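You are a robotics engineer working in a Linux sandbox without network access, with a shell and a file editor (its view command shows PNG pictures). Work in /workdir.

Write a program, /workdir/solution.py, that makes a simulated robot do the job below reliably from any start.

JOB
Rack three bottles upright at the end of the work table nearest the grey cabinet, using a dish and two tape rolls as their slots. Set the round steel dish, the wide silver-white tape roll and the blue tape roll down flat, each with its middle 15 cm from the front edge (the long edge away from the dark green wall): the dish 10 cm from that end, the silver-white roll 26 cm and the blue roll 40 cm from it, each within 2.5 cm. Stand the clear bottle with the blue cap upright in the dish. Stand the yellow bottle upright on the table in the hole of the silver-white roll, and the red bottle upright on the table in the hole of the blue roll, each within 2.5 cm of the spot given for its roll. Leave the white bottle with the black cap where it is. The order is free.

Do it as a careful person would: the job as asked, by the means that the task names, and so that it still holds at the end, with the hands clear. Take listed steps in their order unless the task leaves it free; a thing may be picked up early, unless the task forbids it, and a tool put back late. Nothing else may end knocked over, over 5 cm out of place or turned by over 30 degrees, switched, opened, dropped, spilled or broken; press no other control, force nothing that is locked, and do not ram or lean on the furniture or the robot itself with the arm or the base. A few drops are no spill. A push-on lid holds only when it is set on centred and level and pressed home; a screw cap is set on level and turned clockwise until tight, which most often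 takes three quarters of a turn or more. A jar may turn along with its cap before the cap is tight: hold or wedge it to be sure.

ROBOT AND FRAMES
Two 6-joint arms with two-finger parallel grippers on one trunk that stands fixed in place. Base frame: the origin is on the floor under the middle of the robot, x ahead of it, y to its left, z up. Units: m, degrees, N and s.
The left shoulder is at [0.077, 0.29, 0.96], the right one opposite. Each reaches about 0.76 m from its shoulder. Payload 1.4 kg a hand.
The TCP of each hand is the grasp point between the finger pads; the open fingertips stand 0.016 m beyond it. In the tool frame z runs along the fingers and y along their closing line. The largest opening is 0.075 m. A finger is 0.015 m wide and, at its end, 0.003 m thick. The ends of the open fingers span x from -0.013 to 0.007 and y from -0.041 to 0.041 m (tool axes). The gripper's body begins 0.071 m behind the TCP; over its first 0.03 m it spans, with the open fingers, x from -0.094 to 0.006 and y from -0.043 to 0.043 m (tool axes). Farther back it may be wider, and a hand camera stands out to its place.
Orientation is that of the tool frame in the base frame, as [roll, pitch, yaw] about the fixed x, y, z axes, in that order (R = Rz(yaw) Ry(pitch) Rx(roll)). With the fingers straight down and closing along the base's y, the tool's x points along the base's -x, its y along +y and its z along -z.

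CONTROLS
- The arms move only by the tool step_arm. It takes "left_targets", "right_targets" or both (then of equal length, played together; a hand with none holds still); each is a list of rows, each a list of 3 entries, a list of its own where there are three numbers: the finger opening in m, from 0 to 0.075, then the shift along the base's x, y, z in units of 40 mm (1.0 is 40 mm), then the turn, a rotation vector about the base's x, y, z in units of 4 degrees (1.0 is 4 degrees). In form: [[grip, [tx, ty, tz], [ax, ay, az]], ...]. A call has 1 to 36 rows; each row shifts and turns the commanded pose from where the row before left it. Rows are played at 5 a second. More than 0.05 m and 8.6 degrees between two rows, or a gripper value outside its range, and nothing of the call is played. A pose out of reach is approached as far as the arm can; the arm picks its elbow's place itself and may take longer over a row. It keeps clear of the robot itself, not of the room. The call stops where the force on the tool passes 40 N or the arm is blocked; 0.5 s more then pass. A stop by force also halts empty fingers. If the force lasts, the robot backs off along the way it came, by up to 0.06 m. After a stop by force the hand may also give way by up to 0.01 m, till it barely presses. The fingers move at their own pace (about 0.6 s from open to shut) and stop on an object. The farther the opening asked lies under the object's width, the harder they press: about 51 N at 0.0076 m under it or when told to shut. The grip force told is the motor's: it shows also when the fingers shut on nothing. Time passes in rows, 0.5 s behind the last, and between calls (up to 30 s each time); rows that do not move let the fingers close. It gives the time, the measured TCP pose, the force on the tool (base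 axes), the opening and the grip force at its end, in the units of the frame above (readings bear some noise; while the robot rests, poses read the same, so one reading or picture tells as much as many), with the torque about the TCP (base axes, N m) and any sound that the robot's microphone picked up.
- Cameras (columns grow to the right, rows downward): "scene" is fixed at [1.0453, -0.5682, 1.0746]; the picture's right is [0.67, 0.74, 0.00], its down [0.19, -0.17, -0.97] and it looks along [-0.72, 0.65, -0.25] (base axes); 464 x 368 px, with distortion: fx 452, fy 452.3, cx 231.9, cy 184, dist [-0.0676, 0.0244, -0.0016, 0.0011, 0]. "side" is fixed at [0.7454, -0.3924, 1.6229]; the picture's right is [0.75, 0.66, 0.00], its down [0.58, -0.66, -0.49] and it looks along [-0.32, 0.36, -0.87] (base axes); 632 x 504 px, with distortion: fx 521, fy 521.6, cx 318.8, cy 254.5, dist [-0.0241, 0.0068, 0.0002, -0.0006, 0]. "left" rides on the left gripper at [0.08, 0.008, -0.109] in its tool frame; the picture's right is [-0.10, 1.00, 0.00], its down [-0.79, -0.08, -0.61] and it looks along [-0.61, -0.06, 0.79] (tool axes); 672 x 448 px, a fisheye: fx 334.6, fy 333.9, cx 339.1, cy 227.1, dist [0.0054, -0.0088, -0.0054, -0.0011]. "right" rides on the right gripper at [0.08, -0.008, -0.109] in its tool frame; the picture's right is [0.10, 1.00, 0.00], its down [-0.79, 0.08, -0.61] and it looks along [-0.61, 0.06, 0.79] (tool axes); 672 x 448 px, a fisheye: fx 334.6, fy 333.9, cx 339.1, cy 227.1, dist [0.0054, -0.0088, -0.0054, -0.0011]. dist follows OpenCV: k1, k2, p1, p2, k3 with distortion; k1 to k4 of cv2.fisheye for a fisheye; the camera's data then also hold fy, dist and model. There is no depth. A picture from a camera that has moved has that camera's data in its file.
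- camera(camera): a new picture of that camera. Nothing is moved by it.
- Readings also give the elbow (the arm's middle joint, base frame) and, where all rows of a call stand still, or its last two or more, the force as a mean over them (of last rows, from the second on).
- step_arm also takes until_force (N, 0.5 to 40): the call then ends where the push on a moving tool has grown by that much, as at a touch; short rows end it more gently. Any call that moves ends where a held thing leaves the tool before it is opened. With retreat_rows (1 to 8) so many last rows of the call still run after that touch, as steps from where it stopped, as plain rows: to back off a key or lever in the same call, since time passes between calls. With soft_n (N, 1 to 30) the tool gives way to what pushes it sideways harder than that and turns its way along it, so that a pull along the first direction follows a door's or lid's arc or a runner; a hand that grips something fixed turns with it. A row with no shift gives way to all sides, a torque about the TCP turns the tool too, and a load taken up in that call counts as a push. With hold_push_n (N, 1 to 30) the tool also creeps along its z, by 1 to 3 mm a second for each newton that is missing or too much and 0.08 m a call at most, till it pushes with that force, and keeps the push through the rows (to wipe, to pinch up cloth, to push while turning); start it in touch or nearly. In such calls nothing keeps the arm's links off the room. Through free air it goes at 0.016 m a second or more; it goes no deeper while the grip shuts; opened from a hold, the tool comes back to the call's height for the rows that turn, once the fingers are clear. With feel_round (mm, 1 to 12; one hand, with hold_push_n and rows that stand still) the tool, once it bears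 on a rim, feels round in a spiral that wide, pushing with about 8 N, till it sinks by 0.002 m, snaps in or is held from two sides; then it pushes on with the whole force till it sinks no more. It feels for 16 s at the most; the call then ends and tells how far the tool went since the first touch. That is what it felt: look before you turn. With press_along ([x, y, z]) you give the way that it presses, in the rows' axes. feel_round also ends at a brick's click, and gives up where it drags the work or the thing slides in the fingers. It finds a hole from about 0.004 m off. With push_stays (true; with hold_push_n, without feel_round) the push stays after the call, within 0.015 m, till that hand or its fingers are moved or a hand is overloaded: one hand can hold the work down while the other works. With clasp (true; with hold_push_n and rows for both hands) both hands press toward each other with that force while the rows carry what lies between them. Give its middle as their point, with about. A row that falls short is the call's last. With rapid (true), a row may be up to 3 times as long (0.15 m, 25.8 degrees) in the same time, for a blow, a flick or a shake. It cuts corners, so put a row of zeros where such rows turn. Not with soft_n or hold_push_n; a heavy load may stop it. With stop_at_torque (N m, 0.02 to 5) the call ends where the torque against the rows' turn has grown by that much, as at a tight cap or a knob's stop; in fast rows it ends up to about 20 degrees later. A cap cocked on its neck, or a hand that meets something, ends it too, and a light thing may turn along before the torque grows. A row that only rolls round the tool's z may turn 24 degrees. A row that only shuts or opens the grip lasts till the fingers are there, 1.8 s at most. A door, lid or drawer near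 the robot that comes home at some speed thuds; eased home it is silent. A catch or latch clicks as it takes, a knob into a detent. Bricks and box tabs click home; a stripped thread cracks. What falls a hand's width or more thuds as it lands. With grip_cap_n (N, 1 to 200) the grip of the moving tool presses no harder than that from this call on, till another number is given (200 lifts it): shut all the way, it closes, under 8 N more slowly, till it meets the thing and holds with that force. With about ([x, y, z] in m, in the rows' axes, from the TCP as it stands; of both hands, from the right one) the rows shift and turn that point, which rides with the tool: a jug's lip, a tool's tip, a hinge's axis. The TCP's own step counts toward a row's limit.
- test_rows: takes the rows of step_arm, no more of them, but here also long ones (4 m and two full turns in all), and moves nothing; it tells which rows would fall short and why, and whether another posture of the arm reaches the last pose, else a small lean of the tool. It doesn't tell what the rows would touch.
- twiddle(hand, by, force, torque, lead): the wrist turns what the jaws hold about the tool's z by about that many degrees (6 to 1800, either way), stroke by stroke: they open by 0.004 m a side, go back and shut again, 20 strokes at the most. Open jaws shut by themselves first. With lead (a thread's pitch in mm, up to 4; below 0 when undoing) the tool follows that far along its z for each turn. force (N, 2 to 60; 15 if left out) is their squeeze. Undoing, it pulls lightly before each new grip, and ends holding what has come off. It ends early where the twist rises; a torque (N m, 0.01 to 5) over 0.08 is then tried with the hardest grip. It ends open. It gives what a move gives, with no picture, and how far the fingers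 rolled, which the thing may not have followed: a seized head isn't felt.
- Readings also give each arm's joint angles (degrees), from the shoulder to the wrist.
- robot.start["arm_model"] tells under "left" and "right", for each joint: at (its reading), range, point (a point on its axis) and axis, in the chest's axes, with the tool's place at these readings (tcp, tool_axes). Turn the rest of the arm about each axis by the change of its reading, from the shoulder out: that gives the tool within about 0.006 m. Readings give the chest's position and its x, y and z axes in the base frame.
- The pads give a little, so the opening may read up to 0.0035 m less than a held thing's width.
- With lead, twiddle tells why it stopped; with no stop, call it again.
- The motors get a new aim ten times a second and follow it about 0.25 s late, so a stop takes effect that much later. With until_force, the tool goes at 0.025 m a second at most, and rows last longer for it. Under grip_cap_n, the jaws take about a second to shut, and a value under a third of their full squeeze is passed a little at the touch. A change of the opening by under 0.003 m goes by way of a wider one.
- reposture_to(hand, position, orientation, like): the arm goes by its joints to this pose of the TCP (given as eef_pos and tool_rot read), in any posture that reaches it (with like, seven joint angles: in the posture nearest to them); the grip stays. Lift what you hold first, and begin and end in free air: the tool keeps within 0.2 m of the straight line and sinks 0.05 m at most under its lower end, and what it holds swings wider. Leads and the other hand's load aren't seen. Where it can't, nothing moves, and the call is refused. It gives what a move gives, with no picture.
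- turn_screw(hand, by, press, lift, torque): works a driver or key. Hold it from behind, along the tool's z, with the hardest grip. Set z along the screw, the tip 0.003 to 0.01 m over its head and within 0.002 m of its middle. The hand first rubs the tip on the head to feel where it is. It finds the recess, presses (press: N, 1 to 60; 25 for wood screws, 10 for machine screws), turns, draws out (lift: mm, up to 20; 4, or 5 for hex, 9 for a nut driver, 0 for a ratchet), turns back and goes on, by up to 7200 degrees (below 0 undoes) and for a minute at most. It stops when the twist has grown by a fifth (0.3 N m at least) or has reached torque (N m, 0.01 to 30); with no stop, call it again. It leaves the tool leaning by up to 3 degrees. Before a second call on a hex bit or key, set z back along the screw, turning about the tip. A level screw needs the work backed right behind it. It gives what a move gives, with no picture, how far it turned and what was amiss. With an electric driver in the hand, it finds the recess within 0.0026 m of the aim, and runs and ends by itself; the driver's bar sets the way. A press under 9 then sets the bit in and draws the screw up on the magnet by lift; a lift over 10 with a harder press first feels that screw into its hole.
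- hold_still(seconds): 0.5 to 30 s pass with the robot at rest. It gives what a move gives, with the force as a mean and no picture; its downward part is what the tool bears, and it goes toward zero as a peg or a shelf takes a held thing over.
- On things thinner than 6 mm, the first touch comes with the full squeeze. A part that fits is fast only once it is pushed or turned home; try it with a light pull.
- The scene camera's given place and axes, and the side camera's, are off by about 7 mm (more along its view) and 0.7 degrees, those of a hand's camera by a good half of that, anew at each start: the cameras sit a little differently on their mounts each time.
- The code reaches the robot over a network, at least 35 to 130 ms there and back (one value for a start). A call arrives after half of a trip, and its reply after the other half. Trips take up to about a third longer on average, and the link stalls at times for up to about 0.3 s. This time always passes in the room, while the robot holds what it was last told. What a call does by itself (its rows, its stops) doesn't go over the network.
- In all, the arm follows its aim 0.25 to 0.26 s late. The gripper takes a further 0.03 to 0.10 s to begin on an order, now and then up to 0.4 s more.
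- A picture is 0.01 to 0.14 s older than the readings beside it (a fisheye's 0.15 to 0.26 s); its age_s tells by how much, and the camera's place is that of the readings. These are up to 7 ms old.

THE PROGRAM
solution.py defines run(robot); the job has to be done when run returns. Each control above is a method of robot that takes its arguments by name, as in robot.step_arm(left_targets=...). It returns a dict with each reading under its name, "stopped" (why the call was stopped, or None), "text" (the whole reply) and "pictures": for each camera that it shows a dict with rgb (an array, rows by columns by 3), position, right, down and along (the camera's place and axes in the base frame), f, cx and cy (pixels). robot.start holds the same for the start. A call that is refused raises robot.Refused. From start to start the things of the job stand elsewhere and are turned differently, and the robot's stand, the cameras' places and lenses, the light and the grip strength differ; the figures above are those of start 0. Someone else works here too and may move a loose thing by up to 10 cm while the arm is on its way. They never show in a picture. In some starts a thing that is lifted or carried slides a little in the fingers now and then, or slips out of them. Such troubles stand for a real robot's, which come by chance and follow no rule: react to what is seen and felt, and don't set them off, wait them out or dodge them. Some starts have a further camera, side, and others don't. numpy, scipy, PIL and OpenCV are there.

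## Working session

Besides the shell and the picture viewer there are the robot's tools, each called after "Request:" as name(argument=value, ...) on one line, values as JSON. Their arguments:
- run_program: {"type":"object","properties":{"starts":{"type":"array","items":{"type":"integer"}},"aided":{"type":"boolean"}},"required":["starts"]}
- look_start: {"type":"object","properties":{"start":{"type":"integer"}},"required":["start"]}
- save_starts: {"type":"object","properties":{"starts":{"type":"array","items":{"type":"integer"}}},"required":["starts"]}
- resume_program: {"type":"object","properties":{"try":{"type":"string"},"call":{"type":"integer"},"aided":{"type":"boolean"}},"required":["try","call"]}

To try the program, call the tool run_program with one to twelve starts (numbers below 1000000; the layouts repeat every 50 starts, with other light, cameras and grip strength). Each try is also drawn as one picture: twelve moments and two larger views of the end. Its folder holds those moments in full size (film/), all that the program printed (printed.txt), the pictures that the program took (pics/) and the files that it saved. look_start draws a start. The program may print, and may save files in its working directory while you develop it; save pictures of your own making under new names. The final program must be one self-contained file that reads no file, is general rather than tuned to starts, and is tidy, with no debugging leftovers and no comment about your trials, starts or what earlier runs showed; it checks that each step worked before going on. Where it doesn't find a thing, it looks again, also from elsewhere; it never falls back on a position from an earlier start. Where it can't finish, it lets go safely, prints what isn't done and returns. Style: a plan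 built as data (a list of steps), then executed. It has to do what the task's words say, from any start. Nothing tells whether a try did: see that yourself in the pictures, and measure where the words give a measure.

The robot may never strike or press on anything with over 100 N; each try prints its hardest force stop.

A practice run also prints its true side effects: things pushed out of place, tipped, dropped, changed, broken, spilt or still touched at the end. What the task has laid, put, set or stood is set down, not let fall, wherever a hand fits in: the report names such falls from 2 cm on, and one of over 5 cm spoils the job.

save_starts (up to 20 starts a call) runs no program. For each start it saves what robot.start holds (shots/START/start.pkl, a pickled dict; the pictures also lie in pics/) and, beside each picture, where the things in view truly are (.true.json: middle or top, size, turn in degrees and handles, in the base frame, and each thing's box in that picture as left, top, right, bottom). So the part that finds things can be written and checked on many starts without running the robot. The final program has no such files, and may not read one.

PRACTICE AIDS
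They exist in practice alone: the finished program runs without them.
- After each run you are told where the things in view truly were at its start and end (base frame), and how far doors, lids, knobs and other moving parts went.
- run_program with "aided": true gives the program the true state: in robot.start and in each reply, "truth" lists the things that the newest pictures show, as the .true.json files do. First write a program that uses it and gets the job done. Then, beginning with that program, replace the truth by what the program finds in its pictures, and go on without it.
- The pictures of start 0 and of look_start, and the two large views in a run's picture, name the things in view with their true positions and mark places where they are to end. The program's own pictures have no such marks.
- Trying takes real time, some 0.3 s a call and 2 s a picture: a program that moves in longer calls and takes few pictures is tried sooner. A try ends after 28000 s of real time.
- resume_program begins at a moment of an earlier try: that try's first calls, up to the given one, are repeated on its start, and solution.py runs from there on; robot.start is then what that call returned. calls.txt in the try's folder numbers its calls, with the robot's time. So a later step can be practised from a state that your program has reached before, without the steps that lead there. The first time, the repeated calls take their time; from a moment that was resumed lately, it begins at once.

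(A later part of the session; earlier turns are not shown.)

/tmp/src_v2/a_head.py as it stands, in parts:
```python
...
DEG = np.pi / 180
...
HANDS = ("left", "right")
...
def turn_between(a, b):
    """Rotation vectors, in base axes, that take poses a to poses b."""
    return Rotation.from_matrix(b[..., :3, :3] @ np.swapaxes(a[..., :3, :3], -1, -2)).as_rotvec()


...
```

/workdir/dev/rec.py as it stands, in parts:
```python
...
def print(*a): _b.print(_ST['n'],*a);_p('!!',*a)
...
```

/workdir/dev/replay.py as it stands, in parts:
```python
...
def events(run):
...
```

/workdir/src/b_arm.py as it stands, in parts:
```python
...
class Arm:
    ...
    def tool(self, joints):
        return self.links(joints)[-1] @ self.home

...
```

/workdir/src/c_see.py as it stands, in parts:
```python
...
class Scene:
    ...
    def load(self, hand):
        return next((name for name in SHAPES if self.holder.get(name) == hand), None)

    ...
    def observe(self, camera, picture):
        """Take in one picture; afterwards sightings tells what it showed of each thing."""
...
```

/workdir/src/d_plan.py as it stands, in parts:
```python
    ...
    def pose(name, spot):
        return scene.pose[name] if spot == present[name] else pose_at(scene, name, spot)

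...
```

View /workdir/runs/011_start28/film.png

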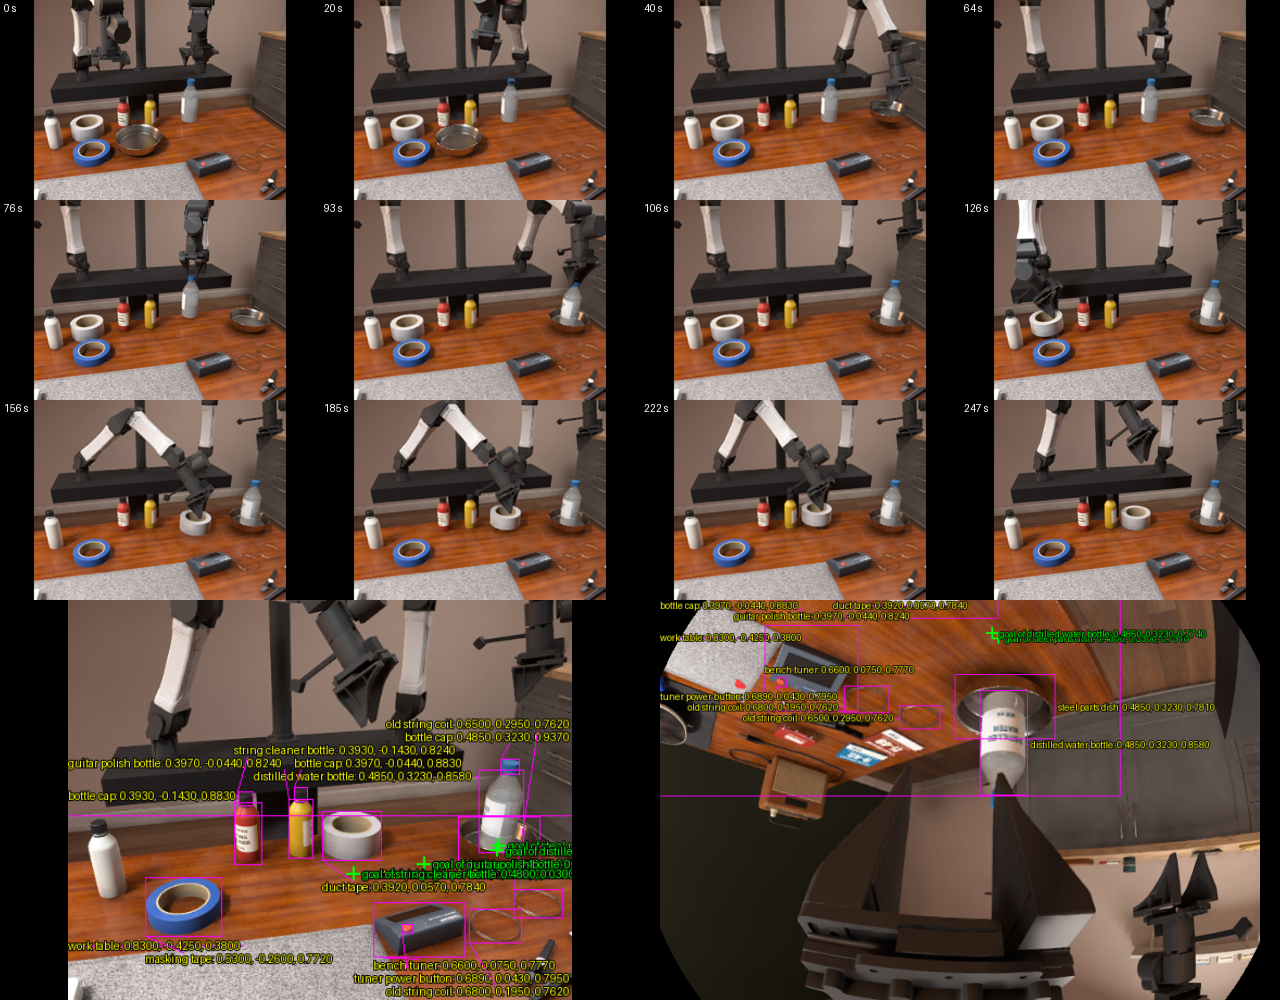

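```bash
cd /workdir && grep -m3 "STOP" runs/011_start28/trace.txt | cut -c150-900; sed -n 60,80p runs/011_start28/calls.txt | cut -c1-300; cat > /tmp/j.py <<'E'
import pickle,numpy as np,sys
np.set_printoptions(suppress=True,linewidth=250,precision=1)
L=pickle.load(open('/workdir/runs/%s/log.pkl'%sys.argv[1],'rb'))
a,b=int(sys.argv[2]),int(sys.argv[3])
print(np.array(L[0]['start']['arm_model']['right']['range']).T)
for e in L:
    if e['kind']=='move' and a<=e['n']<=b: print(e['n'],e['hand'][0],'q0',np.degrees(e['q0']),'want',np.degrees(e['want']),'q-want',np.degrees(e['q']-e['want']),'e',e['e'])
    if e['kind']=='observe' and a<=e['n']<=b and e['camera']=='right': print(e['n'],'obs',np.degrees(e['arms']['right'][0]))
E
python3 /tmp/j.py 011_start28 57 125
```

```text
blocked; the commanded pose is now the measured one[stops so far: 1] [stopped in row 9 (right hand): the arm was blocked; the commanded pose is now the measured one]
ocked; the commanded pose is now the measured one[stops so far: 2] [stopped in row 10 (right hand): the arm was blocked; the commanded pose is now the measured one]
cked; the commanded pose is now the measured one[stops so far: 3] [stopped in row 7 (right hand): the arm was blocked; the commanded pose is now the measured one]
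60 116.3 s camera
61 119.6 s step_arm
62 119.7 s camera
63 121.7 s step_arm
64 123.3 s step_arm
65 125.5 s step_arm
66 125.6 s camera
67 126.0 s camera
68 134.8 s step_arm
69 137.7 s step_arm
70 137.8 s camera
71 141.8 s step_arm
72 141.8 s camera
73 145.4 s step_arm
74 145.6 s camera
75 148.9 s step_arm
76 149.0 s camera
77 151.8 s step_arm
78 151.9 s camera
79 152.3 s camera
80 155.5 s step_arm
[[-148.  -88.    0.    2.  -88.    2. -118.]
 [ 173.  118.    0.  175.   88.  178.  118.]]
57 r q0 [-55.7  -5.1  96.9  66.9  89.4  -8.9] want [  3.2  -9.4 100.5  72.8  82.  -54.6] q-want [ 0.7 -0.   0.4 -0.5  0.5  0.9] e [ 0.2  2.2 -1.5]
58 obs [  3.9  -9.5 100.9  72.3  82.4 -53.8]
59 r q0 [  4.2  -9.4 100.7  72.3  82.6 -53.5] want [ -3.3  -9.4 146.2  12.4  57.4 -55.2] q-want [-0.3 -0.2  0.4  0.2 -0.2 -0.7] e [-2.1 -1.3 -1.1]
60 obs [ -3.6  -9.6 146.5  12.6  57.3 -55.8]
61 r q0 [ -3.5  -9.8 146.5  12.7  57.4 -55.6] want [ -3.7  -1.1 151.8  -1.4  57.1 -55.4] q-want [ 0.2  0.1  0.  -0.2  0.1  0.4] e [ 0.1  0.8 -0.2]
62 obs [ -3.5  -1.  151.8  -1.6  57.2 -55. ]
63 r q0 [ -3.4  -1.1 151.8  -1.6  57.4 -54.9] want [ -3.6   0.8 152.3  -3.7  57.1 -55.4] q-want [-0.3  0.2 -0.   0.3 -0.4 -0.2] e [-1.2 -0.5 -0.8]
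65 r q0 [ -4.    1.  152.3  -3.7  56.6 -55.9] want [ -4.1  -4.5 149.7   4.4  56.6 -55.9] q-want [-0.   0.4  0.3  1.2 -0.1  0. ] e [-7.4  0.7 -5.2]
67 obs [ -4.1  -4.1 150.1   5.5  56.5 -55.9]
70 obs [54.5 55.3 64.3 13.5 88.6 -3.9]
72 obs [56.5 55.7 64.7 12.6 98.7 10.1]
74 obs [56.6 52.2 70.9  9.8 98.9 10.3]
76 obs [56.7 49.1 76.3  7.7 98.6 10.3]
77 r q0 [56.8 49.2 76.   8.  98.8 10.3] want [57.  45.1 80.2  4.6 99.4 10.3] q-want [-0.   1.1  0.1  0.2 -0.1 -0.1] e [ -1.5  -2.4 -12. ]
78 obs [56.9 46.2 80.3  4.8 99.3 10.2]
79 obs [56.9 46.3 80.   5.  99.3 10.1]
81 obs [57.2 47.3 82.6  1.1 99.2 10.4]
83 obs [57.4 45.6 82.8  4.8 99.3 10.8]
84 r q0 [57.4 45.6 82.5  5.  99.3 10.8] want [57.6 41.8 86.1  2.3 99.9 10.7] q-want [-0.   1.  -0.1  0.4 -0.1 -0.2] e [ -1.6  -2.6 -11. ]
85 obs [57.6 42.8 86.   2.8 99.8 10.6]
86 obs [57.7 42.8 85.9  2.9 99.9 10.6]
87 r q0 [57.7 42.8 85.9  2.9 99.9 10.6] want [57.6 42.7 86.9  0.4 99.9 10.6] q-want [-0.1 -0.1  0.4 -0.1 -0.  -0.1] e [-0.4 -1.6 -1.3]
89 obs [57.7 44.  88.9 -1.9 99.6 10.8]
91 obs [57.7 42.2 88.9  2.2 99.5 10.9]
92 r q0 [57.8 42.3 88.7  2.5 99.5 11. ] want [ 58.   38.4  92.   -0.2 100.1  11. ] q-want [-0.   0.8  0.2  0.5 -0.2 -0.1] e [ -2.3  -3.6 -10.1]
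93 obs [57.9 39.2 92.2  0.4 99.9 10.9]
95 obs [57.9 39.5 93.1 -0.7 99.8 11. ]
96 r q0 [57.9 39.5 93.  -0.6 99.8 11. ] want [ 58.1  37.   94.6  -1.3 100.4  10.9] q-want [ 0.   1.   0.6 -0.1 -0.1 -0.2] e [ -2.7  -3.5 -12.7]
97 obs [ 58.1  38.   95.1  -1.5 100.2  10.8]
99 obs [58.  38.3 95.8 -2.3 99.8 11. ]
100 r q0 [58.  38.3 95.6 -2.2 99.8 11. ] want [ 58.2  35.9  96.5  -2.  100.5  11.1] q-want [-0.   1.1  0.4  0.3 -0.3  0.1] e [ -3.   -4.  -13.5]
101 obs [ 58.2  37.   96.9  -1.8 100.3  11.2]
103 obs [58.1 37.2 97.7 -3.4 99.9 11.2]
104 r q0 [ 58.2  37.2  97.4  -3.1 100.   11.2] want [ 58.4  34.9  98.   -2.6 100.5  11.2] q-want [-0.   1.2  0.5  0.2 -0.1 -0. ] e [ -2.6  -4.6 -14.6]
105 obs [ 58.3  36.2  98.5  -2.5 100.4  11.2]
107 obs [ 58.3  36.4  99.2  -3.9 100.1  11.4]
108 r q0 [ 58.3  36.4  99.1  -3.7 100.1  11.3] want [ 58.5  33.9  99.9  -3.4 100.6  11.3] q-want [-0.   0.8  0.5  0.1 -0.3 -0.2] e [ -2.9  -3.6 -10.7]
109 obs [ 58.5  34.7 100.4  -3.3 100.3  11.1]
111 obs [ 58.4  34.9 100.6  -3.6 100.1  11.4]
112 r q0 [ 58.4  35.  100.5  -3.5 100.1  11.4] want [ 58.6  32.9 101.6  -4.  100.7  11.4] q-want [ 0.1  1.   0.7 -0.2  0.1  0.2] e [ -3.3  -4.  -12.9]
113 obs [ 58.7  33.8 102.3  -4.2 100.7  11.6]
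114 r q0 [ 58.7  33.9 102.1  -4.  100.7  11.6] want [ 58.7  34.3 102.4  -6.4 100.8  11.3] q-want [-0.  -0.3  0.1  0.  -0.   0.1] e [-0.  -0.4  1.7]
115 obs [ 58.6  34.  102.6  -6.4 100.7  11.4]
117 obs [ 58.6  36.2 103.8  -9.7 100.5  11.5]
119 obs [ 58.6  34.6 102.5  -2.1 100.   11.7]
120 r q0 [ 58.6  34.6 102.5  -2.  100.1  11.7] want [ 58.9  29.7 106.8  -5.8 100.9  11.6] q-want [ 0.   0.8  0.1  0.4 -0.1 -0.2] e [-2.3 -2.6 -8.9]
121 obs [ 58.9  30.5 106.9  -5.4 100.8  11.4]
122 obs [ 59.   30.5 106.7  -5.2 100.8  11.4]
123 r q0 [ 59.   30.5 106.7  -5.2 100.8  11.4] want [ 58.9  30.6 107.5  -7.5 101.   11.5] q-want [-0.  -0.1  0.5 -0.4  0.   0. ] e [-0.4 -1.5 -1.3]
125 obs [ 59.   33.  108.8 -10.3 100.5  12. ]
```

```bash
cd /workdir && cat dev/replay.py; cat dev/dbg.py; sed -n '/^ *84 /,$p' runs/011_start28/trace.txt | grep -v LOOK | grep -v '^!!' | cut -c1-130
```

```text
import sys,time,re;sys.path.insert(0,'/workdir/dev')
from mont import *
exec(''.join(open('/workdir/src/'+f).read() for f in('a_head.py','b_arm.py','c_see.py','d_plan.py','e_do.py')))
exec(open('/workdir/dev/dbg.py').read())
np.set_printoptions(suppress=True,linewidth=250,precision=1)
def line(s,e):
    txt=[];T=e['truth']
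    for n in SHAPES:
        if n in s.missing: txt.append(n[:3]+' MISSING');continue
        g=s.sightings[n]
        if g.share<0.05: continue
        x=''
        if n in T and 'table' in T and 'table' in s.pose:
            x=' e=%d,%d,%d'%tuple(np.rint(err(s,e,n)*1e3))+('' if n in e['fresh'] else '?')
            if s.holder[n] or T[n].get('tilt'): x+=' tilt %.0f/%s'%(np.degrees(np.arccos(min(1,s.place(n)[2,2]))),T[n].get('tilt'))
        txt.append('%s%s %.1f/%.2f%s'%(n[:3],'*' if s.holder[n] else '',g.share,g.match,x))
    return ' | '.join(txt)+' | tab %.2f'%s.sightings['table'].match
def err(s,e,n):
    T=e['truth'];c=local(s.pose['table'],carry(s.place(n),np.array([[0,0,T[n]['size'][2]/2]]))[0]);tc=T['table']['centre']
    return c-(np.array(T[n]['centre'])-[tc[0]-0.5,tc[1]+0.855,0.76])
def events(run):
    L=pickle.load(open(f'/workdir/runs/{run}/log.pkl','rb'));S=L[0]['start']
    arms={h:Arm(h,S) for h in HANDS};sc=Scene(arms,S['pictures']);last=-1
    for e in L[1:]:
        if 'arms' in e:
            if e['kind']=='lose' and e['n']==last: continue
            for h,(q,g) in e['arms'].items(): arms[h].joints,arms[h].gap=q.copy(),g
        if e['kind']=='observe':
            last=e['n'];e['pic']={**e['picture'],'rgb':cv2.imdecode(e['picture']['rgb'],1)}
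            yield sc,e
        elif e['kind'] in('take','release','lose'): getattr(sc,e['kind'])(*e['args'])
if __name__=='__main__':
    run=sys.argv[1];ns=eval(sys.argv[2]);ims=[]
    for sc,e in events(run):
        if e['n']>max(ns): break
        t=time.process_time();sc.observe(e['camera'],e['pic'])
        if e['n']>=min(ns): print(e['n'],e['camera'],'%.1fs'%(time.process_time()-t),line(sc,e))
        if e['n'] in ns: ims.append(overlay(sc,e['camera'],e['pic'],str(e['n'])))
    if 0<len(ims)<10: mont(ims,min(len(ims),2 if len(ims)<5 else 3),'/tmp/m.png')
NAMES={'steel parts dish':'dish','duct tape':'silver roll','masking tape':'blue roll','distilled water bottle':'clear bottle','guitar polish bottle':'yellow bottle','string cleaner bottle':'red bottle','fret polish bottle':'white bottle'}
def truthmap(T):
    th={NAMES[t['name']]:np.array([*t['centre'][:2],t['foot_top_z'][0]]) for t in T if t['name'] in NAMES}
    c=[t for t in T if t['name']=='work table'][0]['centre']
    return th,np.array((c[0]-0.5,c[1]+0.855))
def overlay(sc,c,pic,label=''):
    v=View(c,pic);sc.cover_robot(v);im=np.array(pic['rgb']).copy()
    cv2.drawContours(im,cv2.findContours(v.covered,cv2.RETR_LIST,cv2.CHAIN_APPROX_NONE)[0],-1,(255,0,255),1)
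    for n in sc.known()+['table']*('table' in sc.pose):
        P,D=sc.drawing(v,n,None)[:2];at,nn=v.strokes(P,D);ok=v.open_at(at)
        if not ok.any(): continue
        d,w=v.snap(at[ok],nn[ok],1)
        for (a,b),x,y in zip(at[ok],d,w): cv2.circle(im,(int(round(a)),int(round(b))),1,(0,255,0) if abs(x)<1.5 and y>.3 else (0,140,255),-1)
        cv2.putText(im,'%s %.2f'%(n[:3],sc.sightings[n].match),tuple(np.median(at[ok],0).astype(int).tolist()),0,0.4,(255,255,0),1)
    cv2.putText(im,label,(5,15),0,0.5,(255,255,0),1)
    return im
   84 t=162.7 r n= 7 d=[-2.2 -1.5 25.9] p=[386.8 177.3 855.9] g=21.1/0.0 gf=50 F=[ 3.8  5.9 -3.8] [stops so far: 6]
        err [ -1.6  -2.6 -11. ] top 20
   87 t=165.8 r n= 6 d=[3.1 2.  1.1] p=[388.4 178.6 856.1] g=21.1/0.0 gf=51 F=[ 2.6  3.9 -3.4] [stops so far: 6]
   88 t=168.7 r n= 7 d=[ -2.    0.4 -30. ] p=[384.6 176.5 838.1] g=21.1/0.0 gf=51 F=[ 0.1 -0.7 -0.2] STOP stopped in row 7 (right 
   90 t=172.5 r n= 7 d=[-0.2  1.9 35.7] p=[378.3 168.5 844.3] g=21.1/0.0 gf=51 F=[ 1.   0.3 -5.5] STOP stopped in row 7 (right han
   92 t=175.9 r n= 7 d=[-2.2 -1.5 25.3] p=[374.6 163.4 855.9] g=21.1/0.0 gf=51 F=[ 3.9  5.5 -3.6] [stops so far: 8]
        err [ -2.3  -3.6 -10.1] top 19
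   94 t=178.9 r n= 6 d=[ 2.1  2.9 -5.3] p=[373.  162.2 849.7] g=21.1/0.0 gf=51 F=[ 0.5  0.3 -1.5] STOP stopped in row 6 (right han
   96 t=182.1 r n= 6 d=[-1.7 -0.9 19.7] p=[369.7 157.7 853.3] g=21.1/0.0 gf=51 F=[ 3.7  5.8 -4.8] [stops so far: 9]
        err [ -2.7  -3.5 -12.7] top 15
   98 t=185.1 r n= 6 d=[ 3.9  1.  -8.2] p=[368.8 157.2 848.9] g=21.1/0.0 gf=51 F=[ 0.8  0.8 -1. ] STOP stopped in row 6 (right han
  100 t=188.2 r n= 6 d=[-2.6 -1.7 19.3] p=[365.5 152.6 852.4] g=21.1/0.0 gf=51 F=[ 4.2  6.2 -4.2] [stops so far: 10]
        err [ -3.   -4.  -13.5] top 16
  102 t=190.8 r n= 6 d=[ 3.2  4.3 -5.2] p=[365.3 153.4 849.2] g=21.1/0.0 gf=50 F=[ 0.7  0.7 -1.3] STOP stopped in row 6 (right han
  104 t=193.9 r n= 6 d=[-2.4 -1.9 18.3] p=[362.1 148.5 851.1] g=21.1/0.0 gf=51 F=[ 2.5  3.4 -4.6] [stops so far: 11]
        err [ -2.6  -4.6 -14.6] top 15
  106 t=196.9 r n= 6 d=[ 3.   4.7 -5.4] p=[361.6 149.5 848.2] g=21.1/0.0 gf=51 F=[ 1.2  0.9 -1.7] STOP stopped in row 6 (right han
  108 t=200.1 r n= 6 d=[-2.4 -2.1 19.3] p=[358.1 145.1 854.7] g=21.1/0.0 gf=51 F=[ 3.2  5.1 -4.4] [stops so far: 12]
        err [ -2.9  -3.6 -10.7] top 16
  110 t=203.1 r n= 6 d=[ 2.7  3.5 -8.5] p=[357.4 144.9 851.8] g=21.1/0.0 gf=51 F=[-0.2 -0.8 -0.6] STOP stopped in row 6 (right han
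  112 t=206.3 r n= 6 d=[-1.8 -0.5 16.7] p=[353.8 140.4 852.3] g=21.1/0.0 gf=51 F=[ 3.7  4.9 -3.7] [stops so far: 13]
        err [ -3.3  -4.  -12.9] top 12
  114 t=208.8 r n= 6 d=[ 3.2  1.6 -9.5] p=[357.3 144.6 855.3] g=20.9/0.0 gf=51 F=[ 0.7  1.1 -0.7] [stops so far: 13]
  116 t=211.8 r n= 7 d=[ -1.1   0.5 -20.6] p=[356.6 144.7 837. ] g=20.9/0.0 gf=52 F=[-0.1 -0.1  0.1] STOP stopped in row 7 (right 
  118 t=215.7 r n= 7 d=[ 1.2  1.9 35.1] p=[347.6 132.9 838.9] g=20.9/0.0 gf=51 F=[ 0.5  0.1 -6. ] STOP stopped in row 7 (right han
  120 t=218.7 r n= 7 d=[-2.7 -2.4 29.4] p=[343.8 127.7 856. ] g=20.9/0.0 gf=51 F=[ 3.2  5.5 -3.9] [stops so far: 15]
        err [-2.3 -2.6 -8.9] top 23
  123 t=221.9 r n= 6 d=[ 2.   2.3 -1.5] p=[345.7 129.  856. ] g=20.9/0.0 gf=51 F=[ 1.6  2.9 -3.1] [stops so far: 15]
  124 t=224.8 r n= 7 d=[ -1.3   0.3 -28.2] p=[342.4 129.1 835.7] g=20.9/0.0 gf=51 F=[ 0.2 -0.6  0.1] STOP stopped in row 7 (right 
  126 t=228.7 r n= 7 d=[ 0.2  2.  35.5] p=[334.2 119.7 843.5] g=20.9/0.0 gf=51 F=[ 2.   1.8 -5.1] STOP stopped in row 7 (right han
  127 t=229.9 l n= 3 d=[0. 0. 0.] p=[ 241.6  516.5 1022.9] g=66.7/66.5 gf=0 F=[ 0.   0.4 -0.2] [stops so far: 17]
  128 t=231.2 l n= 3 d=[0. 0. 0.] p=[ 241.6  516.5 1022.9] g=72.6/72.5 gf=0 F=[ 0.   0.1 -0.2] [stops so far: 17]
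  129 t=232.4 l n= 3 d=[0. 0. 0.] p=[ 241.6  516.5 1022.9] g=72.6/75.0 gf=0 F=[-0.   0.2 -0.1] [stops so far: 17]
  130 t=234.2 r n= 6 d=[ -1.2  -2.8 -16.8] p=[335.1 120.1 835.5] g=20.9/0.0 gf=51 F=[-0.1 -0.1  1.5] [stops so far: 17]
  131 t=236.0 r n= 6 d=[  0.3  -0.4 -10. ] p=[338.5 125.2 834.6] g=20.9/0.0 gf=50 F=[-1.  -1.3  2.8] [stops so far: 17]
  132 t=237.8 r n= 6 d=[  0.3  -0.4 -10. ] p=[341.1 127.  833.2] g=20.9/0.0 gf=51 F=[-1.  -1.4  7.2] [stops so far: 17]
  133 t=239.2 r n= 3 d=[0. 0. 0.] p=[341.3 125.6 826.9] g=25.1/24.9 gf=1 F=[-0.7 -0.8  3.8] [stops so far: 17]
  134 t=240.5 r n= 3 d=[0. 0. 0.] p=[340.3 125.4 824.6] g=31.2/30.9 gf=0 F=[-0.6 -1.   2.6] [stops so far: 17]
  135 t=241.9 r n= 3 d=[0. 0. 0.] p=[340.2 123.6 823.4] g=41.0/40.9 gf=0 F=[-0.3  0.1  2.2] [stops so far: 17]
  136 t=247.3 r n=24 d=[  2.3   3.1 228.6] p=[ 341.5  122.7 1046.5] g=41.0/40.9 gf=0 F=[-2.2 -5.4 -2.9] [stops so far: 17]
```

```bash
cd /workdir && export OMP_NUM_THREADS=1 OPENBLAS_NUM_THREADS=1 && cat > dev/off.py <<'E'
import sys;sys.path.insert(0,'/workdir/dev')
from replay import *
for run in sys.argv[2:]:
  mx={h:0 for h in HANDS}
  for sc,e in events(run):
    sc.observe(e['camera'],e['pic'])
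    h=e['camera']
    if h in HANDS:
        a=sc.arms[h];d=(sc.tool(h)-a.tool(a.joints))[:3,3]*1e3;T=e['truth']
        te=(sc.pose['table'][:2,3]-np.array(T['table']['centre'][:2])-[-.5,.855])*1e3 if 'table' in sc.pose and T else np.zeros(2)
        mx[h]=max(mx[h],norm(d-np.r_[te,0]))
        if sys.argv[1]=='v': print(e['n'],h,'true-read',d,'%.0f'%norm(d),'corr %.0f'%norm(d-np.r_[te,0]),'rot %.1f'%(norm(turn_between(sc.tool(h),a.tool(a.joints)))/DEG),sc.error[h,'offset']/DEG,sc.error[h,'play']/DEG,'tab',te)
  print(run,{h:round(v) for h,v in mx.items()},sc.error['left','offset']/DEG,sc.error['right','offset']/DEG,te)
E
python3 dev/off.py v 011_start28
```

```text
0 left true-read [ 3.   0.8 -0.5] 3 corr 6 rot 2.3 [-0.1  0.1  0.   0.9  1.2 -1.8] [ 0.   0.  -0.  -0.2  0.  -0. ] tab [ 0.5 -4.2]
0 right true-read [  3.1 -19.2   0.3] 19 corr 17 rot 9.7 [ 0.   0.   0.3  9.5 -2.2 -1.5] [-0.1 -0.1 -0.1 -0.2  0.2 -0.1] tab [-0.6 -2.1]
5 left true-read [-1.6  0.8 -1.3] 2 corr 3 rot 2.5 [ 0.3 -0.2  0.   0.9  0.7 -1.8] [ 0.  -0.   0.   0.3 -0.1 -0.2] tab [-0.9 -1.7]
7 left true-read [ 2.4  5.  -6.4] 8 corr 10 rot 3.4 [-0.1 -0.   0.   1.   0.7 -2.3] [-0.1  0.1  0.2  0.5  0.4 -0.2] tab [ 0.6 -2.5]
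9 left true-read [ 1.6  3.5 -6.6] 8 corr 9 rot 2.7 [-0.1  0.   0.   1.   0.7 -2.3] [-0.   0.1  0.2  0.3  0.3 -0.2] tab [ 0.7 -2.6]
11 left true-read [ 2.9  4.4 -6. ] 8 corr 10 rot 2.6 [-0.1  0.1  0.1  0.9  0.7 -2.3] [-0.1  0.1  0.1  0.2  0.3 -0.1] tab [ 0.9 -2.9]
15 left true-read [ 2.   4.9 -6.9] 9 corr 11 rot 2.8 [-0.1  0.1  0.1  0.9  0.8 -2.3] [-0.1  0.2  0.2  0.3  0.5 -0.1] tab [ 1.1 -3.1]
17 left true-read [-3.1 -2.5 -5.5] 7 corr 7 rot 2.6 [-0.1  0.   0.   1.1  0.7 -2.3] [-0.   0.2  0.1  0.1  0.   0. ] tab [ 1.  -2.6]
20 left true-read [-2.3 -2.2 -4.5] 6 corr 6 rot 2.6 [-0.1  0.  -0.   1.2  0.8 -2.3] [-0.   0.1  0.1  0.1  0.1  0. ] tab [ 0.9 -2.7]
27 left true-read [-2.9 -2.4 -4.2] 6 corr 6 rot 2.4 [-0.1  0.1  0.1  1.   0.6 -2.2] [-0.1  0.   0.   0.3 -0.1  0.1] tab [ 0.8 -2.6]
29 left true-read [-2.9 -2.7 -4.7] 6 corr 6 rot 2.4 [-0.   0.1  0.1  1.1  0.7 -2.1] [-0.   0.   0.1  0.4 -0.   0.2] tab [ 0.8 -2.6]
31 left true-read [ 2.   2.8 -1.5] 4 corr 6 rot 2.6 [-0.   0.   0.2  1.1  0.7 -2.1] [-0.  -0.   0.   0.1  0.1  0.1] tab [ 0.7 -2.7]
33 left true-read [ 2.3  3.3 -2.2] 5 corr 7 rot 2.7 [-0.  -0.   0.2  1.1  0.7 -2.2] [-0.1 -0.   0.   0.1  0.1 -0.1] tab [ 0.7 -2.8]
35 left true-read [ 2.   2.7 -2.3] 4 corr 6 rot 2.9 [-0.  -0.   0.2  1.1  0.7 -2.2] [ 0.   0.   0.   0.1  0.1 -0.1] tab [ 0.7 -2.7]
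40 left true-read [ 1.8  3.1 -3. ] 5 corr 7 rot 2.9 [-0.  -0.   0.2  1.1  0.7 -2.2] [-0.   0.1  0.1  0.1  0.1 -0.1] tab [ 0.8 -2.7]
42 left true-read [-0.7 -1.2 -3.6] 4 corr 4 rot 2.8 [-0.  -0.   0.2  1.1  0.6 -2.2] [ 0.   0.1  0.1  0.1 -0.3 -0. ] tab [ 0.9 -2.6]
45 left true-read [-0.9 -0.6 -3.8] 4 corr 5 rot 2.7 [-0.   0.   0.2  1.1  0.6 -2.2] [-0.   0.1  0.1  0.  -0.1  0.1] tab [ 0.9 -2.6]
53 left true-read [-0.9 -0.7 -2.6] 3 corr 4 rot 2.7 [-0.  -0.   0.2  1.2  0.7 -2.2] [ 0.   0.   0.   0.1 -0.1  0.1] tab [ 0.9 -2.6]
55 left true-read [-0.4 -0.9 -3.1] 3 corr 4 rot 2.7 [-0.  -0.   0.2  1.2  0.7 -2.2] [ 0.   0.1  0.1  0.  -0.1  0.1] tab [ 1.  -2.5]
58 right true-read [  0.8  -2.9 -15. ] 15 corr 15 rot 10.3 [ 0.2  0.3  0.4  9.8 -2.5 -1.3] [-0.  -0.  -0.1 -0.2  0.  -0.1] tab [ 1.1 -2.5]
60 right true-read [  4.3   2.6 -23.4] 24 corr 24 rot 9.7 [ 0.1 -0.   0.1 10.4 -2.3 -1.5] [ 0.   0.  -0.1 -0.2  0.  -0.1] tab [ 1.  -2.6]
62 right true-read [  3.5   2.3 -22.4] 23 corr 23 rot 9.6 [ 0.2 -0.   0.4 10.1 -2.3 -1.4] [-0.  -0.1 -0.1 -0.2  0.  -0.1] tab [ 1.  -2.6]
67 right true-read [  2.1   2.5 -22. ] 22 corr 23 rot 9.9 [ 0.2 -0.   0.4 10.1 -2.2 -1.3] [-0.  -0.  -0.  -0.1  0.1 -0.1] tab [ 1.  -2.5]
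70 right true-read [ 14.9 -35.6 -37.8] 54 corr 52 rot 11.3 [ 0.1  0.1  0.4 10.2 -2.4 -1.6] [-0.   0.1  0.1  0.2  0.  -0.1] tab [ 1.  -2.5]
72 right true-read [ 16.8 -36.6 -38.6] 56 corr 54 rot 11.7 [ 0.   0.1  0.4 10.3 -2.4 -1.6] [-0.   0.1  0.1  0.1  0.1 -0.2] tab [ 1.  -2.5]
74 right true-read [ 17.  -36.5 -38.3] 56 corr 54 rot 11.6 [ 0.   0.1  0.4 10.3 -2.4 -1.6] [-0.   0.1  0.1  0.1  0.1 -0.1] tab [ 0.9 -2.5]
76 right true-read [ 17.3 -36.5 -37.9] 55 corr 53 rot 11.6 [ 0.   0.1  0.3 10.3 -2.4 -1.7] [-0.   0.1  0.   0.1  0.1 -0.1] tab [ 0.9 -2.5]
78 right true-read [ 17.7 -36.4 -39.8] 57 corr 55 rot 11.7 [ 0.   0.1  0.3 10.4 -2.4 -1.7] [-0.1  0.1  0.   0.2  0.   0. ] tab [ 0.9 -2.5]
79 right true-read [ 17.8 -36.5 -39.8] 57 corr 55 rot 11.8 [-0.   0.1  0.3 10.4 -2.4 -1.7] [-0.1  0.1  0.   0.2 -0.   0. ] tab [ 0.9 -2.5]
81 right true-read [ 18.5 -36.2 -38.6] 56 corr 54 rot 11.6 [-0.   0.1  0.3 10.4 -2.4 -1.7] [-0.1  0.  -0.   0.2 -0.  -0.1] tab [ 0.9 -2.5]
83 right true-read [ 18.2 -36.8 -37.4] 56 corr 54 rot 11.6 [-0.   0.1  0.3 10.4 -2.4 -1.7] [-0.   0.  -0.   0.1  0.  -0.1] tab [ 0.9 -2.5]
85 right true-read [ 18.2 -36.6 -39.2] 57 corr 55 rot 11.7 [-0.   0.1  0.3 10.4 -2.4 -1.7] [-0.   0.1  0.   0.2  0.   0.1] tab [ 0.9 -2.5]
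86 right true-read [ 18.2 -36.6 -39.2] 57 corr 55 rot 11.7 [-0.   0.1  0.3 10.5 -2.4 -1.7] [-0.   0.1  0.   0.2  0.   0.1] tab [ 0.9 -2.6]
89 right true-read [ 18.9 -36.2 -38.3] 56 corr 54 rot 11.6 [-0.   0.1  0.3 10.5 -2.4 -1.7] [-0.  -0.  -0.   0.2  0.1 -0. ] tab [ 0.9 -2.6]
91 right true-read [ 18.4 -36.9 -36.5] 55 corr 53 rot 11.6 [-0.   0.1  0.3 10.5 -2.4 -1.7] [-0.  -0.  -0.1  0.2 -0.  -0. ] tab [ 0.9 -2.6]
93 right true-read [ 18.3 -36.7 -38.2] 56 corr 54 rot 11.7 [-0.   0.1  0.3 10.5 -2.4 -1.7] [-0.  -0.  -0.   0.3 -0.1  0.1] tab [ 0.9 -2.6]
95 right true-read [ 18.5 -36.3 -37.4] 55 corr 53 rot 11.6 [-0.   0.1  0.3 10.5 -2.4 -1.7] [-0.  -0.1 -0.1  0.2 -0.   0. ] tab [ 0.9 -2.6]
97 right true-read [ 18.1 -36.7 -38.4] 56 corr 54 rot 11.8 [-0.   0.1  0.3 10.5 -2.4 -1.7] [-0.  -0.  -0.   0.3 -0.1  0.1] tab [ 0.9 -2.6]
99 right true-read [ 18.3 -35.8 -37.4] 55 corr 53 rot 11.6 [-0.   0.1  0.3 10.5 -2.4 -1.7] [-0.  -0.1 -0.1  0.2 -0.1  0. ] tab [ 0.9 -2.6]
101 right true-read [ 18.4 -36.8 -37.9] 56 corr 54 rot 11.7 [-0.   0.1  0.3 10.5 -2.5 -1.7] [-0.  -0.  -0.   0.2 -0.1  0.1] tab [ 0.9 -2.7]
103 right true-read [ 19.1 -36.1 -37.3] 55 corr 53 rot 11.5 [-0.   0.1  0.3 10.5 -2.5 -1.7] [-0.  -0.1 -0.1  0.2 -0.  -0. ] tab [ 0.9 -2.7]
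105 right true-read [ 18.7 -37.  -37.4] 56 corr 54 rot 11.7 [-0.   0.1  0.3 10.5 -2.5 -1.7] [-0.1 -0.1 -0.1  0.3 -0.1  0.1] tab [ 0.9 -2.7]
107 right true-read [ 19.2 -36.3 -36.9] 55 corr 53 rot 11.5 [-0.   0.1  0.3 10.5 -2.5 -1.7] [-0.1 -0.1 -0.1  0.2 -0.1 -0. ] tab [ 0.9 -2.7]
109 right true-read [ 18.8 -36.8 -37.5] 56 corr 54 rot 11.7 [-0.   0.1  0.3 10.5 -2.5 -1.7] [-0.1 -0.1 -0.1  0.3 -0.1  0.1] tab [ 0.9 -2.7]
111 right true-read [ 19.1 -36.3 -36.6] 55 corr 53 rot 11.5 [-0.   0.   0.3 10.5 -2.5 -1.7] [-0.  -0.1 -0.1  0.2 -0.1 -0. ] tab [ 0.9 -2.7]
113 right true-read [ 19.  -37.  -37.2] 56 corr 54 rot 11.7 [-0.   0.   0.3 10.5 -2.5 -1.7] [-0.1 -0.1 -0.1  0.3 -0.1  0.1] tab [ 0.9 -2.7]
115 right true-read [ 19.5 -35.8 -37.7] 56 corr 54 rot 11.6 [-0.   0.   0.3 10.5 -2.5 -1.7] [-0.1 -0.1 -0.1  0.3 -0.2  0. ] tab [ 0.9 -2.7]
117 right true-read [ 20.1 -36.1 -37.4] 56 corr 54 rot 11.5 [-0.   0.   0.4 10.5 -2.5 -1.7] [-0.1 -0.2 -0.1  0.2  0.  -0.1] tab [ 0.9 -2.7]
119 right true-read [ 18.3 -37.6 -34.5] 54 corr 52 rot 11.5 [-0.  -0.   0.4 10.5 -2.5 -1.7] [-0.  -0.1 -0.1  0.2 -0.2  0. ] tab [ 0.9 -2.7]
121 right true-read [ 19.  -37.  -37.1] 56 corr 54 rot 11.6 [-0.  -0.   0.4 10.5 -2.5 -1.7] [-0.1 -0.1 -0.   0.2 -0.2  0.1] tab [ 0.9 -2.7]
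122 right true-read [ 19.  -36.9 -37.2] 56 corr 54 rot 11.6 [-0.  -0.   0.4 10.5 -2.5 -1.7] [-0.1 -0.1 -0.   0.1 -0.2  0.1] tab [ 0.9 -2.7]
125 right true-read [ 19.8 -36.7 -36.6] 55 corr 53 rot 11.4 [-0.  -0.   0.4 10.5 -2.5 -1.7] [-0.1 -0.1 -0.1  0.1 -0.1 -0. ] tab [ 0.9 -2.7]
011_start28 {'left': 11, 'right': 55} [-0.1  0.   0.2  1.2  0.7 -2.2] [-0.  -0.   0.4 10.5 -2.5 -1.7] [ 0.9 -2.7]
```

```bash
cd /workdir && sed -n '1,/^ *36 /p' runs/011_start17/trace.txt | grep -E "LOOK|STEP|!!" | cut -c1-240; export OMP_NUM_THREADS=1; python3 dev/replay.py 011_start17 "[4,6,12,30]" >/dev/null
```

```text
    0 LOOK scene 3.2s blu 1.0/0.91 | yel 1.0/0.74 | red 0.9/0.70 | cle 1.0/0.88 | whi 1.0/0.69 | sil 0.7/0.96 | dis 1.0/0.91 | tab 0.00
    0 LOOK side 0.3s blu 1.0/0.90 | yel 0.9/0.82 | red 0.9/0.84 | cle 0.9/0.97 | whi 1.0/0.93 | sil 1.0/0.98 | dis 1.0/0.84 | tab 0.00
    0 LOOK left 1.0s blu 0.1/1.00 e=-1,1,1 | yel 0.2/0.91 e=0,2,0 | red 0.7/0.81 e=0,1,0 | cle 0.8/0.98 e=-1,1,0 | whi 0.8/0.70 e=-1,2,0 | sil 0.8/0.96 e=-1,2,0 | dis 0.3/0.81 e=-1,1,0 | tab 0.94
    0 LOOK right 1.1s yel 1.0/0.78 e=0,2,0 | red 1.0/0.74 e=0,1,0 | cle 0.4/1.00 e=-1,2,0 | whi 0.3/1.00 e=0,1,0 | sil 0.6/0.98 e=-1,2,0 | dis 0.4/0.98 e=-1,1,0 | tab 0.92
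    2 LOOK scene 0.3s blu 1.0/0.91 e=0,3,1 | yel 0.9/0.81 e=-1,2,0 | red 0.9/0.75 e=0,2,0 | cle 1.0/0.85 e=-1,2,0 | whi 1.0/0.71 e=0,2,0 | sil 0.7/0.97 e=-1,3,0 | dis 1.0/0.92 e=-1,2,0 | tab 0.97
    3 LOOK side 0.4s blu 1.0/0.90 e=-1,3,1 | yel 0.9/0.81 e=-1,2,0 | red 0.9/0.85 e=-1,2,0 | cle 0.9/0.95 e=-1,2,0 | whi 1.0/0.93 e=-1,2,0 | sil 1.0/0.97 e=-1,2,0 | dis 1.0/0.86 e=-1,3,0 | tab 0.94
    4 LOOK left 0.4s blu 0.8/0.76 e=-1,2,1 | yel 1.0/0.74 e=0,2,0 | red 1.0/0.66 e=0,2,0 | cle 1.0/0.91 e=0,2,0 | whi 0.6/0.85 e=0,2,0 | sil 0.6/0.97 e=-1,2,0 | dis 0.6/0.72 e=-1,2,0 | tab 0.85
STEP dish left (0.15, 0.1) p0 y45 o36
    6 LOOK left 2.9s blu 0.3/0.16 e=-1,2,1 | yel 0.9/0.38 e=0,2,0 | cle 1.0/0.43 e=0,2,0 | dis 1.0/0.30 e=-1,2,0 | tab 1.00
!! Planning again: the dish is not seen where it was expected
    8 LOOK scene 0.3s blu 1.0/0.92 e=-1,2,1 | yel 0.9/0.81 e=-1,2,0 | red 0.9/0.71 e=0,2,0 | cle 1.0/0.84 e=0,2,0 | whi 1.0/0.73 e=-1,2,0 | sil 0.7/0.96 e=-1,2,0 | dis 1.0/0.92 e=0,2,0 | tab 0.98
    9 LOOK side 0.4s blu 1.0/0.90 e=-1,2,1 | yel 0.9/0.83 e=-1,2,0 | red 0.9/0.85 e=-1,2,0 | cle 0.9/0.94 e=0,2,0 | whi 1.0/0.93 e=-1,2,0 | sil 1.0/0.97 e=-1,2,0 | dis 1.0/0.87 e=-1,3,0 | tab 0.94
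   10 LOOK left 0.4s blu 0.8/0.77 e=-1,2,1 | yel 1.0/0.80 e=0,2,0 | red 1.0/0.67 e=0,2,0 | cle 1.0/0.85 e=0,2,0 | whi 0.6/0.80 e=0,2,0 | sil 0.6/0.98 e=-1,2,0 | dis 0.6/0.73 e=-1,2,0 | tab 0.86
STEP dish left (0.15, 0.1) p0 y45 o36
   12 LOOK left 2.9s blu 0.3/0.08 e=-1,2,1 | yel 0.9/0.26 e=0,2,0 | cle 0.9/0.29 e=0,2,0 | dis 1.0/0.22 e=-1,2,0 | tab 0.98
!! Planning again: the dish is not seen where it was expected
   14 LOOK scene 0.3s blu 1.0/0.92 e=-1,2,1 | yel 0.9/0.81 e=-1,2,0 | red 0.9/0.77 e=0,2,0 | cle 1.0/0.85 e=0,2,0 | whi 1.0/0.75 e=-1,2,0 | sil 0.7/0.96 e=-1,2,0 | dis 1.0/0.92 e=0,2,0 | tab 0.98
   15 LOOK side 0.3s blu 1.0/0.90 e=-1,2,1 | yel 0.9/0.85 e=0,2,0 | red 0.9/0.87 e=-1,2,0 | cle 0.9/0.95 e=0,2,0 | whi 1.0/0.93 e=-1,2,0 | sil 1.0/0.97 e=-1,2,0 | dis 1.0/0.85 e=-1,2,0 | tab 0.94
   16 LOOK left 0.3s blu 0.8/0.78 e=-1,2,1 | yel 0.9/0.80 e=0,2,0 | red 0.9/0.69 e=0,2,0 | cle 1.0/0.83 e=0,2,0 | whi 0.8/0.77 e=0,2,0 | sil 0.6/0.98 e=-1,2,0 | dis 0.7/0.67 e=-1,2,0 | tab 0.84
STEP dish left (0.15, 0.1) p0 y45 o36
   18 LOOK left 2.8s blu 0.3/0.09 e=-1,2,1 | yel 0.9/0.27 e=0,2,0 | cle 0.9/0.23 e=0,2,0 | dis 1.0/0.22 e=-1,2,0 | tab 0.96
!! Planning again: the dish is not seen where it was expected
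   20 LOOK scene 0.3s blu 1.0/0.91 e=-1,2,1 | yel 0.9/0.83 e=-1,1,0 | red 0.9/0.72 e=0,2,0 | cle 1.0/0.82 e=0,2,0 | whi 1.0/0.75 e=-1,2,0 | sil 0.7/0.97 e=-1,2,0 | dis 1.0/0.92 e=0,2,0 | tab 0.98
   21 LOOK side 0.4s blu 1.0/0.90 e=-1,2,1 | yel 0.9/0.81 e=0,2,0 | red 0.9/0.85 e=-1,2,0 | cle 0.9/0.96 e=0,2,0 | whi 1.0/0.93 e=-1,1,0 | sil 1.0/0.96 e=-1,2,0 | dis 1.0/0.86 e=-1,2,0 | tab 0.93
   22 LOOK left 0.4s blu 0.8/0.78 e=-1,1,1 | yel 1.0/0.76 e=0,2,0 | red 0.9/0.68 e=0,2,0 | cle 1.0/0.88 e=0,2,0 | whi 0.8/0.73 e=-1,1,0 | sil 0.6/0.97 e=-1,2,0 | dis 0.7/0.69 e=0,2,0 | tab 0.85
STEP dish left (0.15, 0.1) p0 y45 o36
   24 LOOK left 2.7s blu 0.3/0.06 e=-1,1,1 | yel 0.9/0.24 e=0,2,0 | cle MISSING | dis MISSING | tab 0.60
!! Planning again: the dish is not seen where it was expected
   26 LOOK scene 1.0s blu 1.0/0.91 e=-1,2,1 | yel 0.9/0.83 e=-1,1,0 | red 0.9/0.75 e=0,2,0 | cle 1.0/0.83 e=-2,4,0 | whi 1.0/0.76 e=-1,1,0 | sil 0.7/0.97 e=-1,2,0 | dis 1.0/0.92 e=0,2,0 | tab 0.98
   27 LOOK side 0.3s blu 1.0/0.89 e=-1,2,1 | yel 0.9/0.85 e=0,2,0 | red 0.9/0.85 e=-1,2,0 | cle 0.9/0.94 e=0,2,0 | whi 1.0/0.94 e=-1,1,0 | sil 1.0/0.97 e=-1,2,0 | dis 1.0/0.87 e=-1,2,0 | tab 0.92
   28 LOOK left 0.4s blu 0.8/0.80 e=-1,1,1 | yel 1.0/0.71 e=0,1,0 | red 0.9/0.67 e=0,1,0 | cle 1.0/0.86 e=0,2,0 | whi 0.8/0.82 e=-1,1,0 | sil 0.6/0.99 e=-1,2,0 | dis 0.7/0.72 e=0,2,0 | tab 0.83
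STEP silver roll right (0.17, 0.34) p40 y-15 o55
   31 LOOK right 0.4s blu 0.8/0.94 e=-1,1,1 | yel 1.0/0.84 e=-1,2,0 | red 0.9/0.86 e=0,1,0 | cle 0.2/1.00 e=0,2,0 | whi 0.7/0.85 e=-1,1,0 | sil 1.0/0.99 e=-1,2,0 | dis 0.8/0.95 e=-1,2,0 | tab 0.88
   33 LOOK right 0.3s blu 0.4/0.92 e=-1,1,1 | red 0.5/0.67 e=0,2,0 | whi 0.6/0.76 e=-1,1,0 | sil 0.9/0.99 e=0,1,0 | dis 0.5/0.88 e=-1,2,0 | tab 0.93
   35 LOOK right 0.3s red 0.5/0.75 e=0,2,0 | whi 0.4/0.70 e=-1,1,0 | sil 0.8/0.90 e=-1,1,0 | dis 0.4/0.81 e=-1,1,0 | tab 0.77
```

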